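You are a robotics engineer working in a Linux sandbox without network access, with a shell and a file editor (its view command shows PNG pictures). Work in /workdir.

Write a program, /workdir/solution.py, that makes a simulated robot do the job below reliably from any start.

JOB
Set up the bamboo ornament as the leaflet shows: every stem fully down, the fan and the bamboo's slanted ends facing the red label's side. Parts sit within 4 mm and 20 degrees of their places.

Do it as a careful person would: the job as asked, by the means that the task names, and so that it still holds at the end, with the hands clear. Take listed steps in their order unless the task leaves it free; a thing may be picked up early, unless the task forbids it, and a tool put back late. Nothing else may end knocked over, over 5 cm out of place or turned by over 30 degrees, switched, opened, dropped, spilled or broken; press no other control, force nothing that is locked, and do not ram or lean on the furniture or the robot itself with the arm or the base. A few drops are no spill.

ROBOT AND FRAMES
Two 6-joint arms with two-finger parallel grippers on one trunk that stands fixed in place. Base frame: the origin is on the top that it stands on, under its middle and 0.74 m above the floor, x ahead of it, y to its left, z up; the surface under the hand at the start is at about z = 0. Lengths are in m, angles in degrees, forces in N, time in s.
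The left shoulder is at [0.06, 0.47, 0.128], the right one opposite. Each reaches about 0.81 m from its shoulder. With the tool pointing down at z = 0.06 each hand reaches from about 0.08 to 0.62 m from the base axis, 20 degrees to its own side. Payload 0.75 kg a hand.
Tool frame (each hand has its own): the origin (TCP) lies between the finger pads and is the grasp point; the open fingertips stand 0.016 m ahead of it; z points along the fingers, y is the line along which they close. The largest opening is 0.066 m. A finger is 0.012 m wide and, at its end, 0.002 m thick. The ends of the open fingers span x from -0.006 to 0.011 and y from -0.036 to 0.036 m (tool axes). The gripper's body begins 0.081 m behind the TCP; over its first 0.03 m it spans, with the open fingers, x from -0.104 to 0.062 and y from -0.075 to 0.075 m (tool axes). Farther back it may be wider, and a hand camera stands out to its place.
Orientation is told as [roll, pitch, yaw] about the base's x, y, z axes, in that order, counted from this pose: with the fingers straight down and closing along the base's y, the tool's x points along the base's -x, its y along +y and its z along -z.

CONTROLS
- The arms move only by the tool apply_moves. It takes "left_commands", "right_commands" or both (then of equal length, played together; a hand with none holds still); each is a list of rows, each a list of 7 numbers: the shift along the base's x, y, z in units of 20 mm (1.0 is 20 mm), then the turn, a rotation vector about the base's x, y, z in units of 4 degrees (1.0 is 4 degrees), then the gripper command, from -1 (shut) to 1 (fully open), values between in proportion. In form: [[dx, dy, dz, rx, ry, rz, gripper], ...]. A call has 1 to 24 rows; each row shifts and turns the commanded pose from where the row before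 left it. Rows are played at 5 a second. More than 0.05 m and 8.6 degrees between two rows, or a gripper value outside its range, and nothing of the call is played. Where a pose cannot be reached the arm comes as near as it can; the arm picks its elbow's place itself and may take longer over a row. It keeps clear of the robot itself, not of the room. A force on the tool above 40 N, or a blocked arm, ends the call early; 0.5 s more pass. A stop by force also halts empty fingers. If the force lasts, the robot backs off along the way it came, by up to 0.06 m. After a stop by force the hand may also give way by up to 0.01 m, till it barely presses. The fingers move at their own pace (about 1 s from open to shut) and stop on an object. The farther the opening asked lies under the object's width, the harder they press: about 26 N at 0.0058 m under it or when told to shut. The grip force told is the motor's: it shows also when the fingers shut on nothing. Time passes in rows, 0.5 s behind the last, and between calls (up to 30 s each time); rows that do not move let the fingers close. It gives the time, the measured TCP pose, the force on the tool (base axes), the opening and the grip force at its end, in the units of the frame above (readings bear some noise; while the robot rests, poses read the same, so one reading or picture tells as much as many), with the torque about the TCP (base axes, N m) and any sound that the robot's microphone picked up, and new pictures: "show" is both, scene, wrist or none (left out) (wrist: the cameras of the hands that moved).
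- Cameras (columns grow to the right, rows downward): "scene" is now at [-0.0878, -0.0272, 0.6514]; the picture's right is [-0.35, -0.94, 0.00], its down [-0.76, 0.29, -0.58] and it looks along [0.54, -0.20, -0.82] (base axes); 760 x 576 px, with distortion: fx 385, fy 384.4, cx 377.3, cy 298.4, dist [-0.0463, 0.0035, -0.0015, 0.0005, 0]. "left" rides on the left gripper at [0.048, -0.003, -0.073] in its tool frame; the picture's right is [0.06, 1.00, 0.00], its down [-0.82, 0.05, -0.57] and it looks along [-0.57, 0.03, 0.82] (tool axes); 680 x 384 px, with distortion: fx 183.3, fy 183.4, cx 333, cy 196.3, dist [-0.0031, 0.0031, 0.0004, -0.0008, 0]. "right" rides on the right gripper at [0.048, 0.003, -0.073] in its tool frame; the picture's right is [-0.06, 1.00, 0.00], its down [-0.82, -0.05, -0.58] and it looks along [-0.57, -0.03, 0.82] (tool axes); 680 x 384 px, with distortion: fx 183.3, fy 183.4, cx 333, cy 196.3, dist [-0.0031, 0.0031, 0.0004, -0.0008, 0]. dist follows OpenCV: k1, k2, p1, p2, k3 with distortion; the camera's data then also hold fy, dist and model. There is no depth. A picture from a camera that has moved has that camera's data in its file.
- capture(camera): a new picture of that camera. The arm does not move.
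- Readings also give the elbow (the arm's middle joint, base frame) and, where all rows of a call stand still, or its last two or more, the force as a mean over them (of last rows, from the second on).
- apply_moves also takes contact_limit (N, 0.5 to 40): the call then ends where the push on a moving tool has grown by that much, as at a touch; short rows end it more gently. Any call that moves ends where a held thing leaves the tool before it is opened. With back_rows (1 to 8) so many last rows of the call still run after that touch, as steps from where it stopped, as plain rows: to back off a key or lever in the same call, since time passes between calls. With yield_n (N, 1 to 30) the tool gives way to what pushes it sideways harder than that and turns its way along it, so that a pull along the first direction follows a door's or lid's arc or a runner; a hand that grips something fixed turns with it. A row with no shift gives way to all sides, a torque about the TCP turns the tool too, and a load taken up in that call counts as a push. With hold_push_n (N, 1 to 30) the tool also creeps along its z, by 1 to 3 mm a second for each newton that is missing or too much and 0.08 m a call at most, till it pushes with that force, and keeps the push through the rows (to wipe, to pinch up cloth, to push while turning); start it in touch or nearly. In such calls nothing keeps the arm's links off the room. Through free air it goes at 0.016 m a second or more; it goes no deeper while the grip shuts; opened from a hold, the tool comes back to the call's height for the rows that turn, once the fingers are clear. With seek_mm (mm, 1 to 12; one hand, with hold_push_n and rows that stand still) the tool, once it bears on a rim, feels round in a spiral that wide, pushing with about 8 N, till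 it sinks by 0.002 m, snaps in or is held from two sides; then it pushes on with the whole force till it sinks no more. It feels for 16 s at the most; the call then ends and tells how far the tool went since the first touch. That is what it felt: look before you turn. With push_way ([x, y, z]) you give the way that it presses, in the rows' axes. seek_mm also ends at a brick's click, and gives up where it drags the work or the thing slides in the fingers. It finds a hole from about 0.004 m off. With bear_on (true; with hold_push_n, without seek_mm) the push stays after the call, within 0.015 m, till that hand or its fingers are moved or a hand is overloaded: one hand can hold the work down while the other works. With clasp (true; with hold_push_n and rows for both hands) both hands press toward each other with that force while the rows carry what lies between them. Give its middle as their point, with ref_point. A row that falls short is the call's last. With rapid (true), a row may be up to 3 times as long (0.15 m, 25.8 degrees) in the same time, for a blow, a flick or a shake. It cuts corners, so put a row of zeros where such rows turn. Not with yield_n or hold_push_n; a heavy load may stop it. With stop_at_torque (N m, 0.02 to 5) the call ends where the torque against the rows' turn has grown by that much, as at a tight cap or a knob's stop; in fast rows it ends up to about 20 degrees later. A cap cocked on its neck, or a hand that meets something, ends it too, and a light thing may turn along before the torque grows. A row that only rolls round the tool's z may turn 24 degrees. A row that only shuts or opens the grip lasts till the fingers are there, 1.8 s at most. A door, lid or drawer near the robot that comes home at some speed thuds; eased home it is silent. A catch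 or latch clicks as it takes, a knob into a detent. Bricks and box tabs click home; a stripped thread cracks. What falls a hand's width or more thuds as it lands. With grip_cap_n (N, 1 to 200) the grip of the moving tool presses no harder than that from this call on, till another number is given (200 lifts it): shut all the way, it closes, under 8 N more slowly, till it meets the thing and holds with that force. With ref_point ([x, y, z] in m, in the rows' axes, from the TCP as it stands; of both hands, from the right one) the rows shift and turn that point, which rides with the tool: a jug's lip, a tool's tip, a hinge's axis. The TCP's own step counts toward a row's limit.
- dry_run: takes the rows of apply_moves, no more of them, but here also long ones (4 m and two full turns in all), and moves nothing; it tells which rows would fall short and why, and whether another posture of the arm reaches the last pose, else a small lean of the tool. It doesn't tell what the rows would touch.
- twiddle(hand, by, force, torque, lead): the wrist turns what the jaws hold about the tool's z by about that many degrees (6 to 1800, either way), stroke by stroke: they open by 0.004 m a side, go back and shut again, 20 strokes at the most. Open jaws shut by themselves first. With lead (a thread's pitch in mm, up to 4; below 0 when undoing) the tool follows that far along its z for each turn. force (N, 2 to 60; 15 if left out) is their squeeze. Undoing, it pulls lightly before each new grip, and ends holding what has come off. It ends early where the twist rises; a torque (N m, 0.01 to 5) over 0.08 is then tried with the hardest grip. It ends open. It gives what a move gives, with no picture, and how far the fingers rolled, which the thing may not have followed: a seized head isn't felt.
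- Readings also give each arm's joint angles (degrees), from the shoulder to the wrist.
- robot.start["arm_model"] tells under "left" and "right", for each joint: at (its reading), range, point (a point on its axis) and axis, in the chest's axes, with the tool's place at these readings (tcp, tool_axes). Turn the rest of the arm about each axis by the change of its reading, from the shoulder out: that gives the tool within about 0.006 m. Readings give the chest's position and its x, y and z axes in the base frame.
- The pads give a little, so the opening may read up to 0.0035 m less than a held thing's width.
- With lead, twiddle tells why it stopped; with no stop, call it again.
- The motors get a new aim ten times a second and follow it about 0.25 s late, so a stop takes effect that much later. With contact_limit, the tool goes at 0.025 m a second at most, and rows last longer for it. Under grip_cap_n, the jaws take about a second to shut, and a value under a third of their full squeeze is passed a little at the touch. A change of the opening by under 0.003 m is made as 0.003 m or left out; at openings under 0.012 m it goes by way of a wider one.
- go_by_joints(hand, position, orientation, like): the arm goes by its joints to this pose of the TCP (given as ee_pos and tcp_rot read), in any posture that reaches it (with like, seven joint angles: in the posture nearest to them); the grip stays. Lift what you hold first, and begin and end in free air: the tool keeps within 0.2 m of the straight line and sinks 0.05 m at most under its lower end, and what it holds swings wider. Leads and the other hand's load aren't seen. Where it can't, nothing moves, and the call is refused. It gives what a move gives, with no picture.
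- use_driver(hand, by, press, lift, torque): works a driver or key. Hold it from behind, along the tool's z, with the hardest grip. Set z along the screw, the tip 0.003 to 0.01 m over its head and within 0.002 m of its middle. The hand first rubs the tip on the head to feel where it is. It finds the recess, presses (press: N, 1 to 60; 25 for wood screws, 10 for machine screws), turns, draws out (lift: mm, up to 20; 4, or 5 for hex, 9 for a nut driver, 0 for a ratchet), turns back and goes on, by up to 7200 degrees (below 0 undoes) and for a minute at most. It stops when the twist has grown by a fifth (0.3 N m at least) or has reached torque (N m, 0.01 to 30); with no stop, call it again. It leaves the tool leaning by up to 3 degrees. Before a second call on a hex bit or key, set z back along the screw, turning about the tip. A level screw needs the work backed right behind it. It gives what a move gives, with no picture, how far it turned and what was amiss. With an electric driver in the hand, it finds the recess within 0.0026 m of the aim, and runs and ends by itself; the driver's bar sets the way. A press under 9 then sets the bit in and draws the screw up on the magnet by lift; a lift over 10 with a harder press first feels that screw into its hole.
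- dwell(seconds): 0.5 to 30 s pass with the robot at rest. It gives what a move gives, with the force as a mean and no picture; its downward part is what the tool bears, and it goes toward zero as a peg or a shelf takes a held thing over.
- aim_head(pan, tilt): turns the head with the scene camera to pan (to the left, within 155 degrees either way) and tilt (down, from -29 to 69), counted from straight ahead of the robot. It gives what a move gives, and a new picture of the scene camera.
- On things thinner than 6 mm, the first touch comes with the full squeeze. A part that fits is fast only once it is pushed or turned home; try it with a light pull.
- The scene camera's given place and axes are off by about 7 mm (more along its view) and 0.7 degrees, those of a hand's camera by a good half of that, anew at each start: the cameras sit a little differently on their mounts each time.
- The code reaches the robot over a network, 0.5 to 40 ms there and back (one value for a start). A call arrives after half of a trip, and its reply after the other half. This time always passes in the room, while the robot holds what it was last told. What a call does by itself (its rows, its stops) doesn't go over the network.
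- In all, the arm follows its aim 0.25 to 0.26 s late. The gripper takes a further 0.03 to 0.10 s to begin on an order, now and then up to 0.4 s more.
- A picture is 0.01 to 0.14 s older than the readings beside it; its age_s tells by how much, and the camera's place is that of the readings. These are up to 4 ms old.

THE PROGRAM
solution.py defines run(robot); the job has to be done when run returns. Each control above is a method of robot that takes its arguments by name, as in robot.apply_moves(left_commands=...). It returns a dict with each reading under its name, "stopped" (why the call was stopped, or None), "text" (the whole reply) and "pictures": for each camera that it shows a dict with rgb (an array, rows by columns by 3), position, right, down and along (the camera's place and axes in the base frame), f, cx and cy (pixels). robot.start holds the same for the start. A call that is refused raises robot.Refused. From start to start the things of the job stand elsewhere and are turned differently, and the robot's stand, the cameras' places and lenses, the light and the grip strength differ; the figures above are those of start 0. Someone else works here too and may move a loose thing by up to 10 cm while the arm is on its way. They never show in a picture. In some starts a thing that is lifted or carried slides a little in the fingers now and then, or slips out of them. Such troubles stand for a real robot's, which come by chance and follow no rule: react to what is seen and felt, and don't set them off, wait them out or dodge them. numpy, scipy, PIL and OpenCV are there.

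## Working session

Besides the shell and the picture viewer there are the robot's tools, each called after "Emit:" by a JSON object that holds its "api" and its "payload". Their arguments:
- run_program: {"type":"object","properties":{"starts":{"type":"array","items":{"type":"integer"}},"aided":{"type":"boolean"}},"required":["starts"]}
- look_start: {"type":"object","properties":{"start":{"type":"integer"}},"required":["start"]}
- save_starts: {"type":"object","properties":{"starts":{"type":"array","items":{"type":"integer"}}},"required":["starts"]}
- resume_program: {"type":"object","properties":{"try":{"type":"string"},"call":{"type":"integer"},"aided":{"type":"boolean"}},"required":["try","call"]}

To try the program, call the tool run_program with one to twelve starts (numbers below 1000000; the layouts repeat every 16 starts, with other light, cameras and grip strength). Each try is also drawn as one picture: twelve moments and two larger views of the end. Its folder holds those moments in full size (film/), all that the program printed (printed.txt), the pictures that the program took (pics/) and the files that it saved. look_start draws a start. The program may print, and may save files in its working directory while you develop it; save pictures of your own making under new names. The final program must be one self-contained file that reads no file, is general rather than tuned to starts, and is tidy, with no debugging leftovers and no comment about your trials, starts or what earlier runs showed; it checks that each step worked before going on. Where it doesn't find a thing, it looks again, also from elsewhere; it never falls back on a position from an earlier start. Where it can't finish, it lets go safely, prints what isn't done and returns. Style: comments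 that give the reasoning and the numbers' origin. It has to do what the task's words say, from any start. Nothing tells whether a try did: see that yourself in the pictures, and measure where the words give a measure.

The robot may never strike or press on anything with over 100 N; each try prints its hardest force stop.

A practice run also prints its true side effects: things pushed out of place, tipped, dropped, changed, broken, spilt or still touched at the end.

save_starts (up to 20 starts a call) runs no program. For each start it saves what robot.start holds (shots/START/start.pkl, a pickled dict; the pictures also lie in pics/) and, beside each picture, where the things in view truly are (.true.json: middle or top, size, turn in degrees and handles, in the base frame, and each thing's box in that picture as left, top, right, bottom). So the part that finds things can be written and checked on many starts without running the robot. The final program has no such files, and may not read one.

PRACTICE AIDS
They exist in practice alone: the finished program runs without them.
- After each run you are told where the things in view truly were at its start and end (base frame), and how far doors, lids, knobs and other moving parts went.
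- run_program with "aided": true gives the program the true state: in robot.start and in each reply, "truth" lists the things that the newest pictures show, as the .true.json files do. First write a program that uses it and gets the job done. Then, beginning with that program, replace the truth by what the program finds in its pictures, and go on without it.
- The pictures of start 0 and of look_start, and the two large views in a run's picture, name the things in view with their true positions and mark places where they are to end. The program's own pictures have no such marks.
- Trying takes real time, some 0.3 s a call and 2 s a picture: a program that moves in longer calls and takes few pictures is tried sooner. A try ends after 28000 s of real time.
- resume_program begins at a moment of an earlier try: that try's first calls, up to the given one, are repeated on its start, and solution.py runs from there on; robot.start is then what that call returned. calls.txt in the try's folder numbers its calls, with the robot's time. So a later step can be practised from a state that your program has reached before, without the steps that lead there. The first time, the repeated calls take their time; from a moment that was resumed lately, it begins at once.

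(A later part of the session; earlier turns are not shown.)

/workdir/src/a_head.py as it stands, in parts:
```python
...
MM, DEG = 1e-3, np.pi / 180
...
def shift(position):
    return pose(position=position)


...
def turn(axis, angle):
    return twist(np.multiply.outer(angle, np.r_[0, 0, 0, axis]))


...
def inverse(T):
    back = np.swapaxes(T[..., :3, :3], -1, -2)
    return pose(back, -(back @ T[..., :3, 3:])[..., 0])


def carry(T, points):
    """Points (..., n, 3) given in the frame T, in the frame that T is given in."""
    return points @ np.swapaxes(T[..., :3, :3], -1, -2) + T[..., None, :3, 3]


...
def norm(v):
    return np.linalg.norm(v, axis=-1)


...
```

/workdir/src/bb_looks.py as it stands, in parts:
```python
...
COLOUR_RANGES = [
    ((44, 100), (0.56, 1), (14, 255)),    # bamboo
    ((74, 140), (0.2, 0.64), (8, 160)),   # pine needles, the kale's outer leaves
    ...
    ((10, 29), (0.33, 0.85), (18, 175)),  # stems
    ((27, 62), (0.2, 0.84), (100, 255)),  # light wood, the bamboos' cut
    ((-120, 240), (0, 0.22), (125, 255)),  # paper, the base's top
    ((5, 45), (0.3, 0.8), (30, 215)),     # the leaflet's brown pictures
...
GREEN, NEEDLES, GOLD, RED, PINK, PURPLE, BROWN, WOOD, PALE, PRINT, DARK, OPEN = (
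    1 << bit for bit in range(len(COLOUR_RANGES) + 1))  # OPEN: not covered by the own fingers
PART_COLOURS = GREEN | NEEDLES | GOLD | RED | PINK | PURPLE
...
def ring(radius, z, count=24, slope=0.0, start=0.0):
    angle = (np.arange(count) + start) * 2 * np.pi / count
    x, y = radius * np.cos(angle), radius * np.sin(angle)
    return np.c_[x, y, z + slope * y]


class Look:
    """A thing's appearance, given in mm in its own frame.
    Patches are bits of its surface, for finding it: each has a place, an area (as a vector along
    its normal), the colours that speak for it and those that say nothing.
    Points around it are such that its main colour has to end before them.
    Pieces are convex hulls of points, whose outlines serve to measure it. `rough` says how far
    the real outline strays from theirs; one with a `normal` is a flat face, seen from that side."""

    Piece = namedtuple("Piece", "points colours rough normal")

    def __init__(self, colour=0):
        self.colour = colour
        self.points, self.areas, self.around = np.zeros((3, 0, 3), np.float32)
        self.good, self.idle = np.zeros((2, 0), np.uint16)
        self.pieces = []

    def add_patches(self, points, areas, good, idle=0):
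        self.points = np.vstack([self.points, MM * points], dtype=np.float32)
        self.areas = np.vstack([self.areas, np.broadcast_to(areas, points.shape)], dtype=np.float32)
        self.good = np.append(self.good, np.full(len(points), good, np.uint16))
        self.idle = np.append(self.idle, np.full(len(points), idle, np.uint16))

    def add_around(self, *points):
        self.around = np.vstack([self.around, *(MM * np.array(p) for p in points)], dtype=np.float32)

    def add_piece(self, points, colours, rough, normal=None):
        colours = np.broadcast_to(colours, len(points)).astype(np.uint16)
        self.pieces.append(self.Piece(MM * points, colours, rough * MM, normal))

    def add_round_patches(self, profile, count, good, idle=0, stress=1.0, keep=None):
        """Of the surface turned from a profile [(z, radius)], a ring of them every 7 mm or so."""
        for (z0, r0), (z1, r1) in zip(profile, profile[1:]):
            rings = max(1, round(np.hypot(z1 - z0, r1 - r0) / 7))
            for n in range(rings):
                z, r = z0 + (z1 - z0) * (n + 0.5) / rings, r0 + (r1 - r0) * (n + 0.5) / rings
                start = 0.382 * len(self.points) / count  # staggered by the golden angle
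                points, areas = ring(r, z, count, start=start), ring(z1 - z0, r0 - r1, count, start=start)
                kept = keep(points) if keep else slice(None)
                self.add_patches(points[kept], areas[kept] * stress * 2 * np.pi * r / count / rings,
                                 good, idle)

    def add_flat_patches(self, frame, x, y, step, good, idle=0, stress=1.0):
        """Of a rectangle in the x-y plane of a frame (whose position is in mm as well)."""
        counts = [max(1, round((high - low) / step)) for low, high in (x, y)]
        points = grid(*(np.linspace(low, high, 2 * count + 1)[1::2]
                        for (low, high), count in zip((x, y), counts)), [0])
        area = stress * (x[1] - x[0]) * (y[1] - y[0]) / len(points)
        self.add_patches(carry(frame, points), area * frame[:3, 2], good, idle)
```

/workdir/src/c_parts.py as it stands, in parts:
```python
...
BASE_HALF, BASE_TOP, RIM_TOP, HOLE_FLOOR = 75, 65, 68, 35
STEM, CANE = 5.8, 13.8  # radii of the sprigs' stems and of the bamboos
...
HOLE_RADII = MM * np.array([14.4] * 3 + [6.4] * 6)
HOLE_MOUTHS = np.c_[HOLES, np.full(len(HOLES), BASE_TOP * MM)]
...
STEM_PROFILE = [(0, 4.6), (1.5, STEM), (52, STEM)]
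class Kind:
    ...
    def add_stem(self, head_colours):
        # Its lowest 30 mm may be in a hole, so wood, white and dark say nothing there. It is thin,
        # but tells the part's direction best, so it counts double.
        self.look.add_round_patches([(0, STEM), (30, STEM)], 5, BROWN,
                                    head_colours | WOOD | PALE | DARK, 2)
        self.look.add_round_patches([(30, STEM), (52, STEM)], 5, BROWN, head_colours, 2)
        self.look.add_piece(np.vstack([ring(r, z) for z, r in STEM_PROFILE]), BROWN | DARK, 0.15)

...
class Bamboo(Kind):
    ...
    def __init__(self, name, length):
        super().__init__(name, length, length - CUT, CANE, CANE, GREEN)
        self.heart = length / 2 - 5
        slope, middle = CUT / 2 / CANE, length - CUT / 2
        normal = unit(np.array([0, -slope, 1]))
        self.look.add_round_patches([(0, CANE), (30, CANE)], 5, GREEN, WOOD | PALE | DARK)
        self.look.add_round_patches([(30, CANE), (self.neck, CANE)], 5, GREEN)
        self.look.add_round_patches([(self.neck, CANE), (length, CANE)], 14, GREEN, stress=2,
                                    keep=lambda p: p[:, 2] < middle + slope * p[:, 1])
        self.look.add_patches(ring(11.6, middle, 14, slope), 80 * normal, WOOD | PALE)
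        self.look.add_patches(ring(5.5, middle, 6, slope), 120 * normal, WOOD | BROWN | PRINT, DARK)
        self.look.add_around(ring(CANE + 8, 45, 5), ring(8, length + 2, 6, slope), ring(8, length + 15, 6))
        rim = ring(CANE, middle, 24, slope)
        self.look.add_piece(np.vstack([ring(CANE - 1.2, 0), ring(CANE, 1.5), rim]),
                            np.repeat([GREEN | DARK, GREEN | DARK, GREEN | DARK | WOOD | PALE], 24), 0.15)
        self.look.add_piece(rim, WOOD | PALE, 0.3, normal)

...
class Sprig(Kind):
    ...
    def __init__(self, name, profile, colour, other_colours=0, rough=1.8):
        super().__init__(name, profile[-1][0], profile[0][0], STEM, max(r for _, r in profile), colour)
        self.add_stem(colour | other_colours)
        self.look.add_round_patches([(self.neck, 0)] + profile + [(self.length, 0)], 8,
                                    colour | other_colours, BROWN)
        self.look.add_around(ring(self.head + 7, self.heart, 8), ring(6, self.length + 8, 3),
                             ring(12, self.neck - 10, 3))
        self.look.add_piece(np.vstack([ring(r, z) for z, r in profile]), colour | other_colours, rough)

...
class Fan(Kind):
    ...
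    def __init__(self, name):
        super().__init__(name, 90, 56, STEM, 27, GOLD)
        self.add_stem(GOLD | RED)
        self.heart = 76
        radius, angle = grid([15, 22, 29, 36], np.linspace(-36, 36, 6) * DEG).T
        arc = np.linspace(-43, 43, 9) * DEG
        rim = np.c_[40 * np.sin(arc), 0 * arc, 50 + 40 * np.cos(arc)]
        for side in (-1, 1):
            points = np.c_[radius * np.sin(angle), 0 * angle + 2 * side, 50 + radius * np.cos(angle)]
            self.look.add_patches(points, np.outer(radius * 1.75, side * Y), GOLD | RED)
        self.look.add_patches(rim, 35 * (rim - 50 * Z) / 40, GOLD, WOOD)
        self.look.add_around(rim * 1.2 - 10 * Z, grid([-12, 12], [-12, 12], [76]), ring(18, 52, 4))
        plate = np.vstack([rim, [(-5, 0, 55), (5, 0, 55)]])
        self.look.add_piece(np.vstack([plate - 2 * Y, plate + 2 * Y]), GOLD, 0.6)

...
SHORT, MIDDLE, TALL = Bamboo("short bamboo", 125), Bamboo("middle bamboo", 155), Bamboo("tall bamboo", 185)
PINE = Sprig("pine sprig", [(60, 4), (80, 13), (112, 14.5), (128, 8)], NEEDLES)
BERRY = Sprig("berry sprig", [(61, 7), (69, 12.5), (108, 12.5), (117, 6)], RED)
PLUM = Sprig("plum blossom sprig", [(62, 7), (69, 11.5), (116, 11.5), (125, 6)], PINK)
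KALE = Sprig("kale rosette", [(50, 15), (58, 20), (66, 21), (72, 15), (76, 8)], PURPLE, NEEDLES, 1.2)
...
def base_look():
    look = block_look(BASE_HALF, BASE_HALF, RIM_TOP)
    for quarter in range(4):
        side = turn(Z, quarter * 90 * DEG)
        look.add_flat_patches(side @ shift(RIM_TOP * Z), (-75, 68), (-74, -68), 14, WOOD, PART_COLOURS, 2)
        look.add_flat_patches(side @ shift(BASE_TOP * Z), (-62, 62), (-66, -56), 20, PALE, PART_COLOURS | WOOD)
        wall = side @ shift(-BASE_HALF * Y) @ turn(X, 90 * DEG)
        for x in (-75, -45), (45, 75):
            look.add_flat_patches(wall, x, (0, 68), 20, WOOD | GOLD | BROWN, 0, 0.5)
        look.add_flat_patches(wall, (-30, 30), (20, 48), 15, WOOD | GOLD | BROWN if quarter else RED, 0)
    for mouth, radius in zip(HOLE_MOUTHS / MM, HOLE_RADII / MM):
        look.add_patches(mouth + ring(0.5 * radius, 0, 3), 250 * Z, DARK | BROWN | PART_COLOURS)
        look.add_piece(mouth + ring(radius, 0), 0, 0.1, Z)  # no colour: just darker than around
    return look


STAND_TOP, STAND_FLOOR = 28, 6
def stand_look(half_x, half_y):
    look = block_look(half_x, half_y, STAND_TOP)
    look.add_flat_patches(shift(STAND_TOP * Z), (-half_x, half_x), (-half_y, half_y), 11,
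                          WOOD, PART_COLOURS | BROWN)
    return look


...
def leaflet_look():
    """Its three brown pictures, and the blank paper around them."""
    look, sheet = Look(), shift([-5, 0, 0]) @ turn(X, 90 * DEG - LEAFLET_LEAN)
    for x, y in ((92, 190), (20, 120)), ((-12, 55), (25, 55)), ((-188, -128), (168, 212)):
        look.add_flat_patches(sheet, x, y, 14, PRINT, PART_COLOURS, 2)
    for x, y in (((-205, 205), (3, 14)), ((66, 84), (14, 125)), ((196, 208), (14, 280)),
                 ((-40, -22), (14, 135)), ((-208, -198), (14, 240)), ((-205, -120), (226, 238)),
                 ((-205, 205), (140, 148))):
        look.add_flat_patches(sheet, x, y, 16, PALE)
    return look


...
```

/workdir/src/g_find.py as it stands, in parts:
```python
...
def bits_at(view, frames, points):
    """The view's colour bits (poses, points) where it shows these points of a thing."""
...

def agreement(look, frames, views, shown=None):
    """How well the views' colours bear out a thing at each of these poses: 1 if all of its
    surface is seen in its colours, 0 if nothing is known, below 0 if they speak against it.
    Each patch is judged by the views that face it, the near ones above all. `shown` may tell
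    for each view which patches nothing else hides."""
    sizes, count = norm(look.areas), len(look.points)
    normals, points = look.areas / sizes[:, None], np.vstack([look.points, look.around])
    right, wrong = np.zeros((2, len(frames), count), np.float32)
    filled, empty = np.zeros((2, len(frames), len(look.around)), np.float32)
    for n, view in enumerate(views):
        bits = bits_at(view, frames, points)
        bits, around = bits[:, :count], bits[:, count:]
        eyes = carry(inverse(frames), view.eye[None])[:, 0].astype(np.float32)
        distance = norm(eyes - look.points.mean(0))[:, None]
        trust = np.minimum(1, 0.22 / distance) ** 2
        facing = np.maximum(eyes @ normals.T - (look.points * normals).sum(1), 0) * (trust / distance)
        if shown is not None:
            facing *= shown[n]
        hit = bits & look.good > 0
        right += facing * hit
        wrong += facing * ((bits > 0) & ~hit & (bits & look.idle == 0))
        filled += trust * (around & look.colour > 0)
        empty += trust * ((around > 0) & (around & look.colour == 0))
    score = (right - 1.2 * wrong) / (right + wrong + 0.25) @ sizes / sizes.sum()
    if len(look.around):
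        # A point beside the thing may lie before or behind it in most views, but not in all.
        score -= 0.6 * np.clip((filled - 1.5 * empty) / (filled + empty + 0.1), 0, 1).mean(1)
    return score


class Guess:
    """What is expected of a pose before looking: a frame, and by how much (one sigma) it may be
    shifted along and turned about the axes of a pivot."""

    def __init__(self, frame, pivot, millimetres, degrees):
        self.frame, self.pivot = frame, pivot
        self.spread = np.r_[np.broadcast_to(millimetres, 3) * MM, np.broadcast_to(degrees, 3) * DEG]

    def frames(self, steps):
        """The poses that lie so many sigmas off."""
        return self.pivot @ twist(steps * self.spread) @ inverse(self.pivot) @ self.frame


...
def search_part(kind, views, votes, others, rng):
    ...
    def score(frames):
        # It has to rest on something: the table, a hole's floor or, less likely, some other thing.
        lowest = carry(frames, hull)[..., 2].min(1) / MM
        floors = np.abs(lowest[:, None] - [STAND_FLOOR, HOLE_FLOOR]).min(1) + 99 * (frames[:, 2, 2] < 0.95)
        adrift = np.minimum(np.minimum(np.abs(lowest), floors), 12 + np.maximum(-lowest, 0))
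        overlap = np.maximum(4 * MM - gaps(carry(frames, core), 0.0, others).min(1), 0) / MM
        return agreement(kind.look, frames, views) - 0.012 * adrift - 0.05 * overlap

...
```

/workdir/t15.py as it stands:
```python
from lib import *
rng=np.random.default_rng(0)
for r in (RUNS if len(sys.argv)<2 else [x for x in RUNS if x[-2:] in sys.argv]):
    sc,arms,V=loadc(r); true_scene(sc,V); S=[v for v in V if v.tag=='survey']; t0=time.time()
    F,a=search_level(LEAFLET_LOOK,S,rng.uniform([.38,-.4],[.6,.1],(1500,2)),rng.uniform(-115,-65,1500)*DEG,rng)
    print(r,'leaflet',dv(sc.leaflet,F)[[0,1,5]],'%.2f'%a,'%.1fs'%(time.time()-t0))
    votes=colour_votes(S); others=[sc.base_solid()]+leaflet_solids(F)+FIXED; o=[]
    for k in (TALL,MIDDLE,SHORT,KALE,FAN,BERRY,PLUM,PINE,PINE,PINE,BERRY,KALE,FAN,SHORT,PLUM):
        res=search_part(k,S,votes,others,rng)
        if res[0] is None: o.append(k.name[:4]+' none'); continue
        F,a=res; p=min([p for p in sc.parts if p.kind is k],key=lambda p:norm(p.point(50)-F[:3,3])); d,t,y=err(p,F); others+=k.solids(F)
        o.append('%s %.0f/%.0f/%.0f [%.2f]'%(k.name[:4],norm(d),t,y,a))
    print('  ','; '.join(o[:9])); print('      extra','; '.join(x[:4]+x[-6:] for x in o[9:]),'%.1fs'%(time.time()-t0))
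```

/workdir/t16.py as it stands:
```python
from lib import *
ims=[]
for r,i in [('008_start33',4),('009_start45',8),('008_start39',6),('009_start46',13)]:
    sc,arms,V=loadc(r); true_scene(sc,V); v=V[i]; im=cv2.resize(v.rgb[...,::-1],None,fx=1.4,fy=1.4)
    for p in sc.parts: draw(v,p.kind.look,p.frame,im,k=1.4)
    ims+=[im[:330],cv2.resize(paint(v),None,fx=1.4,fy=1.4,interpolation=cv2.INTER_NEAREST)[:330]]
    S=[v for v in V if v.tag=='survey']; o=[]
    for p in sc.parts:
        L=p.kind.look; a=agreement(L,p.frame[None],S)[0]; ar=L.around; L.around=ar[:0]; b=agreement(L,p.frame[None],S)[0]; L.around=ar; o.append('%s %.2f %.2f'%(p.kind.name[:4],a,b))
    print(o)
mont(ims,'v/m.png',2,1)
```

View /workdir/v/m.png

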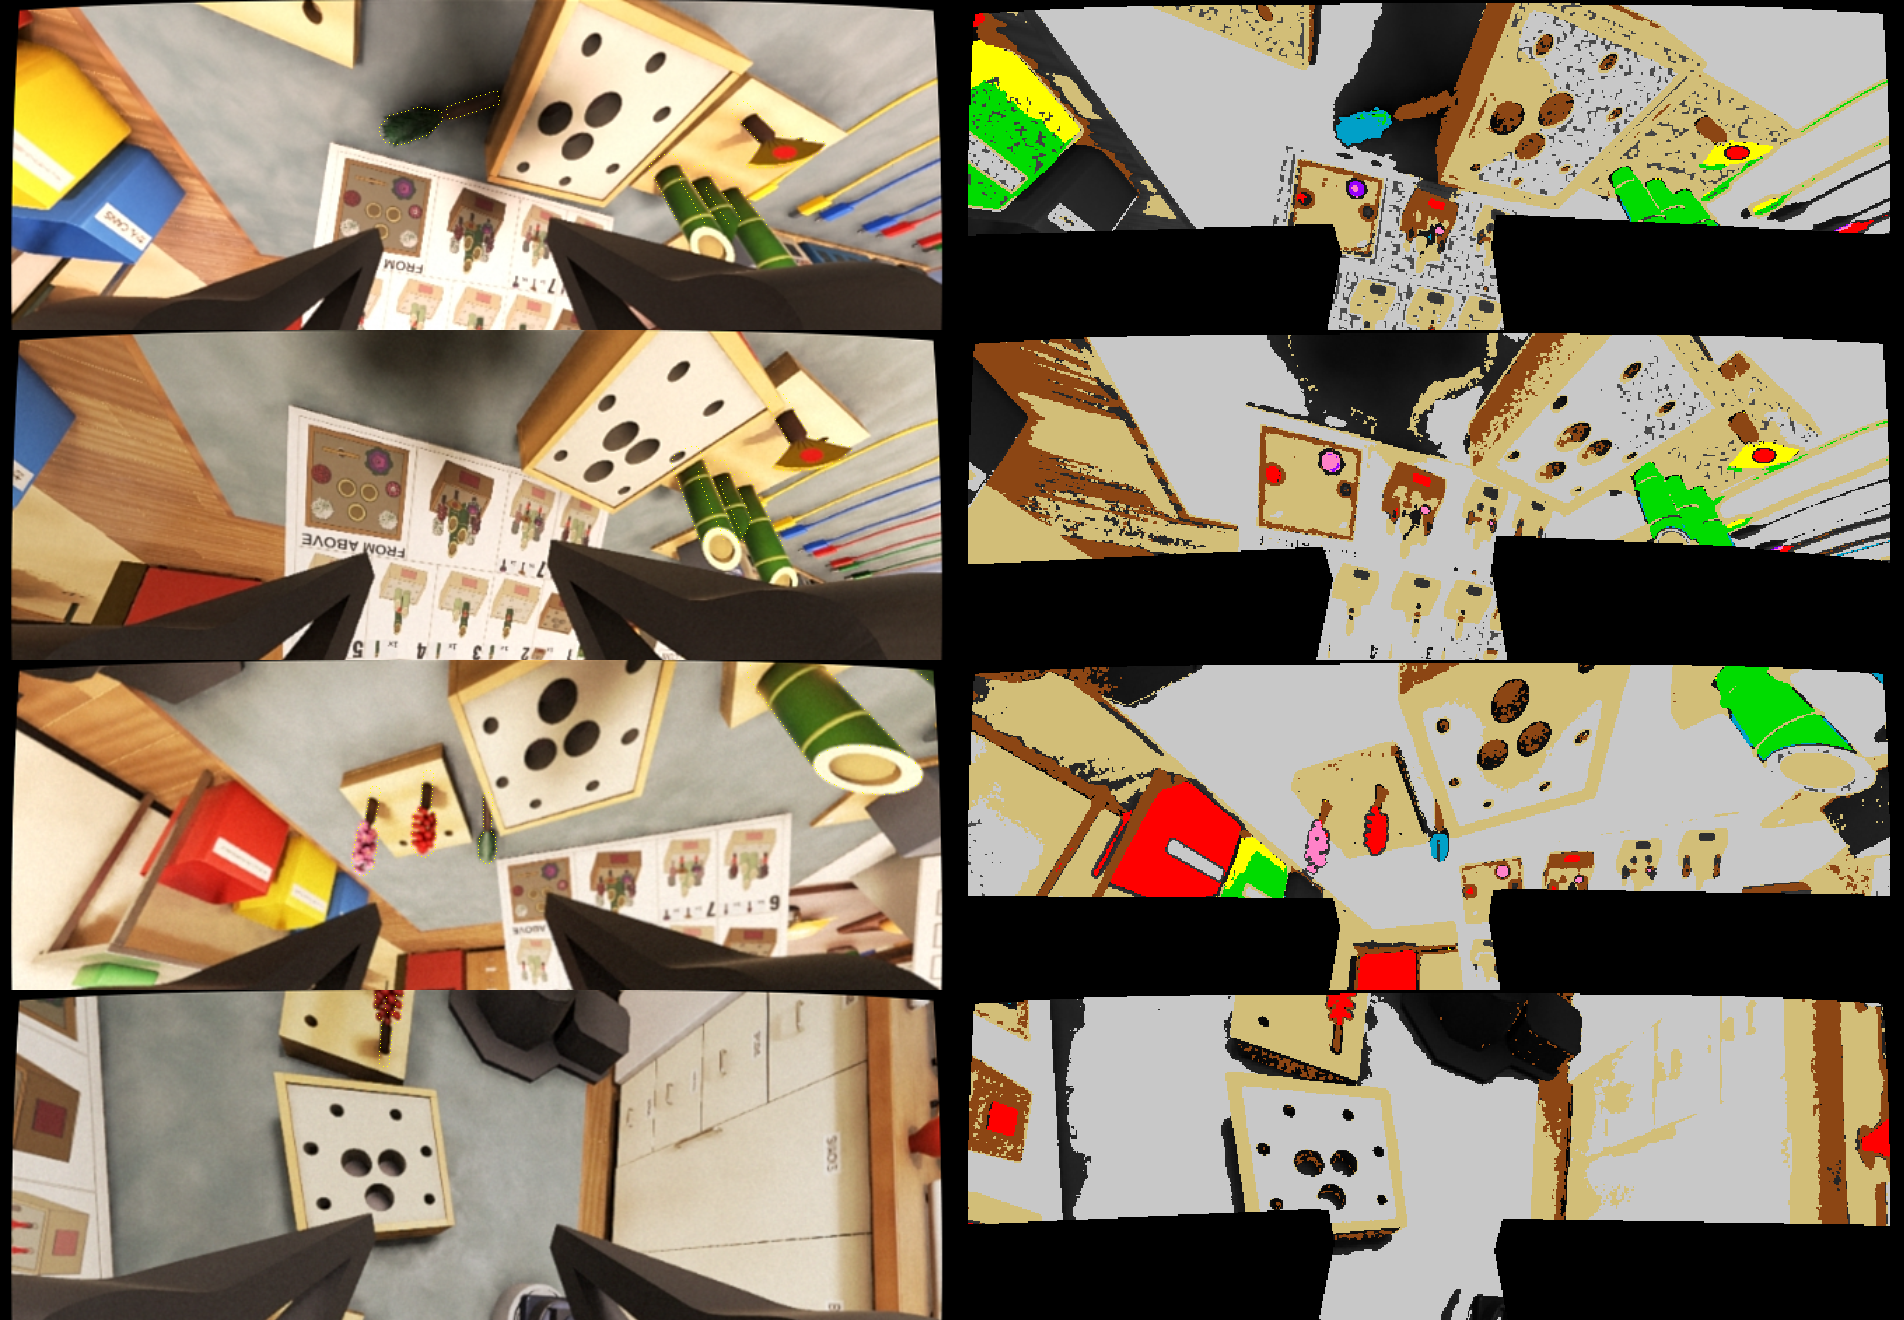

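```bash
cd /workdir; python - <<'E'
s=open('src/g_find.py').read()
a=s.index('def agreement'); b=s.index('class Guess')
s=s[:a]+'''def agreement(look, frames, views, shown=None):
    """How well the views' colours bear out a thing at each of these poses: near 1 if each of its
    sections is seen in its colours, 0 if nothing is known, below 0 if they speak against it.
    Near views count most. `shown` may tell for each view which patches nothing else hides."""
    count, points = len(look.points), np.vstack([look.points, look.around])
    right, wrong = np.zeros((2, len(frames), count), np.float32)
    filled, empty = np.zeros((2, len(frames), len(look.around)), np.float32)
    for n, view in enumerate(views):
        bits = bits_at(view, frames, points)
        bits, around = bits[:, :count], bits[:, count:]
        eyes = carry(inverse(frames), view.eye[None])[:, 0].astype(np.float32)
        distance = norm(eyes - look.points.mean(0))[:, None]
        trust = np.minimum(1, 0.22 / distance) ** 2
        facing = np.maximum(eyes @ look.areas.T - (look.points * look.areas).sum(1), 0) * (trust / distance)
        if shown is not None:
            facing *= shown[n]
        hit = bits & look.good > 0
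        right += facing * hit
        wrong += facing * ((bits > 0) & ~hit & (bits & look.idle == 0))
        filled += trust * (around & look.colour > 0)
        empty += trust * ((around > 0) & (around & look.colour == 0))
    shares = (look.sections[:, None] == np.unique(look.sections)).astype(np.float32)
    shares /= norm(look.areas) @ shares
    right, wrong = right @ shares, wrong @ shares
    score = ((right - wrong) / (right + wrong + 0.04)).mean(1)
    if len(look.around):
        # A point beside the thing may lie before or behind it in most views, but not in all.
        score -= 0.7 * np.clip((filled - 2 * empty) / (filled + empty + 0.1), 0, 1).mean(1)
    return score


'''+s[b:]
s=s.replace("12 + np.maximum(-lowest, 0))","20 + np.maximum(-lowest, 0))").replace("0.012 * adrift","0.015 * adrift")
open('src/g_find.py','w').write(s)
s=open('src/bb_looks.py').read()
s=s.replace("((44, 100), (0.56, 1), (14, 255)),    # bamboo","((46, 102), (0.56, 1), (14, 170)),    # bamboo")
s=s.replace("((-120, 240), (0, 0.22), (125, 255))","((-120, 240), (0, 0.25), (125, 255))").replace("((27, 62), (0.2, 0.84), (100, 255))","((27, 62), (0.22, 0.84), (100, 255))")
s=s.replace("self.good, self.idle = np.zeros((2, 0), np.uint16)","self.good, self.idle, self.sections = np.zeros((3, 0), np.uint16)")
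s=s.replace("def add_patches(self, points, areas, good, idle=0):","def add_patches(self, section, points, areas, good, idle=0):\n        self.sections = np.append(self.sections, np.full(len(points), section))")
s=s.replace("def add_round_patches(self, profile, count, good, idle=0, stress=1.0, keep=None):","def add_round_patches(self, section, profile, count, good, idle=0, keep=None):")
s=s.replace("points, areas = ring(r, z, count, start=start), ring(z1 - z0, r0 - r1, count, start=start)","points = ring(max(r - 1, 0), z, count, start=start)\n                areas = ring(z1 - z0, r0 - r1, count, start=start)")
s=s.replace('''self.add_patches(points[kept], areas[kept] * stress * 2 * np.pi * r / count / rings,
                                 good, idle)''','''self.add_patches(section, points[kept], areas[kept] * 2 * np.pi * r / count / rings,
                                 good, idle)''')
s=s.replace("def add_flat_patches(self, frame, x, y, step, good, idle=0, stress=1.0):","def add_flat_patches(self, section, frame, x, y, step, good, idle=0):").replace("area = stress * (x","area = (x").replace("self.add_patches(carry(frame","self.add_patches(section, carry(frame")
s=s.replace("its normal), the colours that speak for it and those that say nothing.","its normal), the colours that speak for it and those that say nothing. They come in numbered\n    sections, which all count alike.")
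open('src/bb_looks.py','w').write(s)
s=open('src/c_parts.py').read()
a=s.index("        # Its lowest 30"); b=s.index("        self.look.add_piece(np.vstack([ring(r, z) for z, r in STEM_PROFILE")
s=s[:a]+'''        # Its lowest 30 mm may be in a hole, so wood says nothing there.
        self.look.add_round_patches(0, [(0, STEM), (30, STEM)], 4, BROWN, head_colours | WOOD)
        self.look.add_round_patches(0, [(30, STEM), (52, STEM)], 5, BROWN, head_colours)
'''+s[b:]
a=s.index("        self.look.add_round_patches([(0, CANE)"); b=s.index("        self.look.add_around(ring(CANE + 8")
s=s[:a]+'''        waist = (self.neck + 15) / 2
        self.look.add_round_patches(0, [(0, CANE), (30, CANE)], 4, GREEN, WOOD | PALE)
        self.look.add_round_patches(0, [(30, CANE), (waist, CANE)], 5, GREEN)
        self.look.add_round_patches(1, [(waist, CANE), (self.neck - 10, CANE)], 5, GREEN)
        self.look.add_round_patches(2, [(self.neck - 10, CANE), (length, CANE)], 10, GREEN,
                                    keep=lambda p: p[:, 2] < middle + slope * p[:, 1] - 2)
        self.look.add_patches(2, ring(11.6, middle, 14, slope), 60 * normal, WOOD | PALE)
        self.look.add_patches(2, ring(5.5, middle, 6, slope), 60 * normal, WOOD | BROWN | PRINT, DARK)
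'''+s[b:]
s=s.replace('''        self.look.add_round_patches([(self.neck, 0)] + profile + [(self.length, 0)], 8,
                                    colour | other_colours, BROWN)''','''        profile = [(self.neck, 0)] + profile + [(self.length, 0)]
        self.look.add_round_patches(1, profile[:4], 7, colour | other_colours)
        self.look.add_round_patches(2, profile[3:], 7, colour, other_colours)''').replace("for z, r in profile]), colour | other_colours, rough)","for z, r in profile[1:-1]]), colour | other_colours, rough)")
s=s.replace("[(60, 4), (80, 13), (112, 14.5), (128, 8)]","[(60, 4), (78, 12.5), (95, 14), (114, 13.5), (128, 7)]").replace("[(61, 7), (69, 12.5), (108, 12.5), (117, 6)]","[(61, 7), (69, 12.5), (90, 13), (108, 12.5), (117, 6)]").replace("[(62, 7), (69, 11.5), (116, 11.5), (125, 6)], PINK","[(62, 7), (69, 11), (95, 11.5), (116, 11), (125, 6)], PINK")
s=s.replace("self.look.add_patches(points, np.outer(radius * 1.75, side * Y), GOLD | RED)","sun = np.hypot(points[:, 0], points[:, 2] - 76) < 7.3\n            areas = np.outer(radius * 1.75, side * Y)\n            self.look.add_patches(1, points[~sun], areas[~sun], GOLD, RED)\n            self.look.add_patches(2, ring(4, 0, 5)[:, [0, 2, 1]] + [0, 2 * side, 76], 30 * side * Y, RED)").replace("self.look.add_patches(rim, 35","self.look.add_patches(1, rim, 35")
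a=s.index("    for quarter in range(4):"); b=s.index("        look.add_piece(mouth + ring(radius, 0), 0")
s=s[:a]+'''    for quarter in range(4):
        side = turn(Z, quarter * 90 * DEG)
        wall = side @ shift(-BASE_HALF * Y) @ turn(X, 90 * DEG)
        look.add_flat_patches(0, side @ shift(RIM_TOP * Z), (-75, 68), (-74, -68), 14, WOOD, PART_COLOURS)
        look.add_flat_patches(1, side @ shift(BASE_TOP * Z), (-62, 62), (-66, -56), 20, PALE | WOOD, PART_COLOURS)
        look.add_flat_patches(2, wall, (-75, 75), (2, 14), 20, WOOD | GOLD | BROWN)
        look.add_flat_patches(3, wall, (-24, 24), (24, 44), 12, WOOD | GOLD | BROWN if quarter else RED)
    for mouth, radius in zip(HOLE_MOUTHS / MM, HOLE_RADII / MM):
        look.add_patches(4, mouth + ring(0.5 * radius, 0, 3), 50 * Z, DARK | BROWN | PART_COLOURS)
'''+s[b:]
s=s.replace("look.add_flat_patches(shift(STAND_TOP * Z)","look.add_flat_patches(0, shift(STAND_TOP * Z)").replace("look.add_flat_patches(sheet, x, y, 14, PRINT, PART_COLOURS, 2)","look.add_flat_patches(0, sheet, x, y, 14, PRINT, PART_COLOURS)").replace("look.add_flat_patches(sheet, x, y, 16, PALE)","look.add_flat_patches(1, sheet, x, y, 16, PALE)")
open('src/c_parts.py','w').write(s)
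E
python t16.py; python t15.py
```

```text
['shor 0.43 0.43', 'midd 0.45 0.45', 'tall 0.55 0.55', 'pine 0.57 0.65', 'pine 0.42 0.55', 'plum 0.18 0.23', 'berr 0.56 0.61', 'kale 0.21 0.32', 'gold 0.42 0.42']
['shor 0.34 0.34', 'midd 0.35 0.35', 'tall 0.50 0.50', 'pine 0.33 0.36', 'pine 0.61 0.71', 'plum 0.08 0.08', 'berr 0.53 0.54', 'kale 0.39 0.43', 'gold 0.31 0.31']
['shor 0.26 0.26', 'midd 0.18 0.18', 'tall 0.10 0.10', 'pine 0.53 0.56', 'pine 0.61 0.71', 'plum 0.06 0.07', 'berr 0.33 0.34', 'kale -0.25 -0.12', 'gold 0.20 0.20']
['shor 0.33 0.33', 'midd 0.62 0.62', 'tall 0.41 0.41', 'pine 0.41 0.46', 'pine 0.57 0.61', 'plum 0.21 0.21', 'berr 0.53 0.53', 'kale 0.17 0.26', 'gold 0.26 0.26']
008_start32 leaflet [-1.2  0.5  0.5] 0.89 0.4s
   tall 11/11/-12 [0.71]; midd 2/4/-12 [0.70]; shor 88/12/-47 [0.60]; kale 8/6/0 [0.40]; gold 2/2/-2 [0.49]; berr 1/2/0 [0.49]; plum 5/2/0 [0.20]; pine 2/2/0 [0.77]; pine 3/2/0 [0.75]
      extra pine[0.52]; berr[0.45]; kale[0.10]; gold[0.01]; shor[0.55]; plum-0.05] 8.0s
008_start33 leaflet [ 0.  -0.5  0.6] 0.79 0.3s
   tall 4/6/12 [0.64]; midd 3/4/-7 [0.56]; shor 7/7/6 [0.58]; kale 5/1/0 [0.48]; gold 2/3/1 [0.63]; berr 5/4/0 [0.65]; plum 13/6/0 [0.45]; pine 4/8/0 [0.65]; pine 2/1/0 [0.58]
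      extra pine[0.25]; berr[0.31]; kale[0.11]; gold[0.20]; shor[0.53]; plum[0.30] 7.7s
008_start34 leaflet [ 1.7  1.  -0.6] 0.82 0.3s
   tall 3/3/11 [0.32]; midd 3/1/-5 [0.37]; shor 29/4/84 [0.38]; kale 4/3/0 [0.40]; gold 327/18/-89 [-0.28]; berr 1/2/0 [0.72]; plum 2/3/0 [0.48]; pine 5/2/0 [0.55]; pine 1/1/0 [0.58]
      extra pine[0.14]; berr[0.20]; kale[0.09]; gold-0.07]; shor[0.28]; plum[0.03] 7.8s
008_start35 leaflet [ 0.3 -2.3  0.9] 0.86 0.3s
   tall 10/9/-5 [0.69]; midd 8/11/6 [0.62]; shor 7/13/54 [0.67]; kale 5/2/0 [0.41]; gold 2/4/6 [0.32]; berr 2/3/0 [0.49]; plum 4/4/0 [0.40]; pine 2/1/0 [0.73]; pine 4/3/0 [0.63]
      extra pine[0.26]; berr[0.17]; kale-0.06]; gold[0.12]; shor[0.57]; plum[0.02] 7.9s
008_start36 leaflet [ 1.9  3.2 -0.9] 0.81 0.3s
   tall 2/2/8 [0.58]; midd 1/1/-6 [0.60]; shor 12/31/-72 [0.50]; kale 4/1/0 [0.37]; gold 665/39/2 [0.22]; berr 2/1/0 [0.54]; plum 3/3/0 [0.48]; pine 2/3/0 [0.57]; pine 10/7/0 [0.31]
      extra pine[0.19]; berr[0.24]; kale-0.04]; gold[0.25]; shor[0.33]; plum[0.07] 8.0s
008_start37 leaflet [1.1 0.7 1.2] 0.80 0.3s
   tall 7/8/9 [0.71]; midd 138/6/-45 [0.58]; shor 14/14/15 [0.67]; kale 3/1/0 [0.48]; gold 322/84/-74 [-0.15]; berr 2/2/0 [0.58]; plum 4/1/0 [0.31]; pine 2/179/0 [0.72]; pine 2/1/0 [0.72]
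      extra pine[0.22]; berr[0.35]; kale[0.05]; gold-0.22]; shor[0.65]; plum[0.05] 7.9s
008_start38 leaflet [-0.   1.4  0.3] 0.82 0.3s
   tall 6/2/4 [0.67]; midd 1/2/-3 [0.60]; shor 74/176/26 [0.61]; kale 4/4/0 [0.50]; gold 2/2/-3 [0.30]; berr 1/4/0 [0.59]; plum 2/1/0 [0.35]; pine 5/4/0 [0.62]; pine 4/6/0 [0.32]
      extra pine-0.06]; berr[0.23]; kale[0.09]; gold-0.05]; shor[0.51]; plum-0.00] 7.3s
008_start39 leaflet [ 3.8  1.  -0.6] 0.90 0.3s
   tall 7/7/3 [0.32]; midd 1/1/-23 [0.33]; shor 7/5/-4 [0.38]; kale 25/86/0 [0.45]; gold 705/71/-64 [0.05]; berr 1/5/0 [0.54]; plum 12/15/0 [0.21]; pine 2/2/0 [0.66]; pine 2/5/0 [0.64]
      extra pine[0.44]; berr[0.33]; kale[0.16]; gold[0.01]; shorr none; plum-0.06] 7.3s
009_start40 leaflet [ 1.7  2.5 -1.2] 0.87 0.3s
   tall 2/2/3 [0.72]; midd 1/2/-2 [0.68]; shor 3/5/0 [0.69]; kale 9/5/0 [0.43]; gold 6/8/0 [0.64]; berr 3/4/0 [0.57]; plum 5/4/0 [0.41]; pine 5/10/0 [0.68]; pine 4/5/0 [0.72]
      extra pine[0.38]; berr[0.35]; kale[0.09]; gold-0.04]; shor[0.63]; plum[0.16] 6.9s
009_start41 leaflet [ 0.5 -1.3  1. ] 0.82 0.3s
   tall 8/2/15 [0.66]; midd 1/2/-23 [0.62]; shor 7/18/-17 [0.68]; kale 3/1/0 [0.46]; gold 3/1/-1 [0.49]; berr 2/2/0 [0.67]; plum 4/5/0 [0.46]; pine 2/1/0 [0.59]; pine 52/159/0 [0.22]
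      extra pine[0.07]; berr[0.29]; kale[0.08]; gold[0.26]; shor[0.56]; plum[0.05] 6.0s
009_start42 leaflet [-1.1 -3.2  0.2] 0.84 0.2s
   tall 4/0/-21 [0.68]; midd 3/4/-27 [0.65]; shor 9/6/36 [0.61]; kale 4/8/0 [0.50]; gold 4/4/0 [0.67]; berr 3/3/0 [0.64]; plum 9/12/0 [0.44]; pine 4/1/0 [0.68]; pine 2/1/0 [0.65]
      extra pine[0.35]; berr[0.26]; kale[0.13]; gold[0.24]; shor[0.57]; plum[0.23] 5.9s
009_start43 leaflet [ 1.2 -0.5 -1.1] 0.84 0.2s
   tall 7/7/-3 [0.72]; midd 2/4/-7 [0.50]; shor 31/18/11 [0.58]; kale 29/30/0 [0.50]; gold 5/8/-2 [0.35]; berr 2/3/0 [0.49]; plum 4/6/0 [0.37]; pine 2/6/0 [0.68]; pine 1/2/0 [0.56]
      extra pine[0.30]; berr[0.17]; kale[0.27]; gold[0.08]; shor[0.50]; plum-0.15] 5.8s
009_start44 leaflet [2.  2.2 0.1] 0.85 0.3s
   tall 6/2/4 [0.49]; midd 1/1/-0 [0.63]; shor 19/37/-115 [0.42]; kale 2/2/0 [0.41]; gold 834/29/-24 [-0.10]; berr 1/1/0 [0.57]; plum 2/2/0 [0.43]; pine 2/1/0 [0.73]; pine 3/1/0 [0.62]
      extra pine[0.16]; berr[0.34]; kale-0.14]; gold[0.07]; shor[0.30]; plum-0.04] 7.8s
009_start45 leaflet [-2.   1.  -0.7] 0.76 0.2s
   tall 7/9/34 [0.69]; midd 162/163/-73 [0.58]; shor 28/17/-2 [0.69]; kale 4/0/0 [0.65]; gold 698/85/9 [0.21]; berr 1/2/0 [0.66]; plum 2/0/0 [0.15]; pine 2/1/0 [0.68]; pine 3/14/0 [0.38]
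      extra pine[0.31]; berr[0.34]; kale[0.14]; gold[0.20]; shor[0.61]; plum-0.02] 4.5s
009_start46 leaflet [ 4.8  0.  -0.4] 0.83 0.2s
   tall 2/1/0 [0.49]; midd 4/8/-8 [0.70]; shor 3/18/125 [0.56]; kale 4/2/0 [0.45]; gold 725/38/75 [0.46]; berr 3/4/0 [0.61]; plum 3/9/0 [0.30]; pine 3/6/0 [0.66]; pine 73/94/0 [0.55]
      extra pine[0.17]; berr[0.48]; kale-0.01]; gold[0.53]; shor[0.39]; plum-0.07] 5.9s
009_start47 leaflet [ 1.2  1.3 -0.6] 0.80 0.2s
   tall 6/4/8 [0.47]; midd 3/1/2 [0.61]; shor 5/8/-12 [0.45]; kale 1/3/0 [0.50]; gold 822/85/76 [-0.08]; berr 1/2/0 [0.61]; plum 15/9/0 [0.38]; pine 3/2/0 [0.77]; pine 0/2/0 [0.76]
      extra pine[0.31]; berr[0.56]; kale[0.11]; gold-0.05]; shor[0.43]; plum[0.20] 7.5s
```

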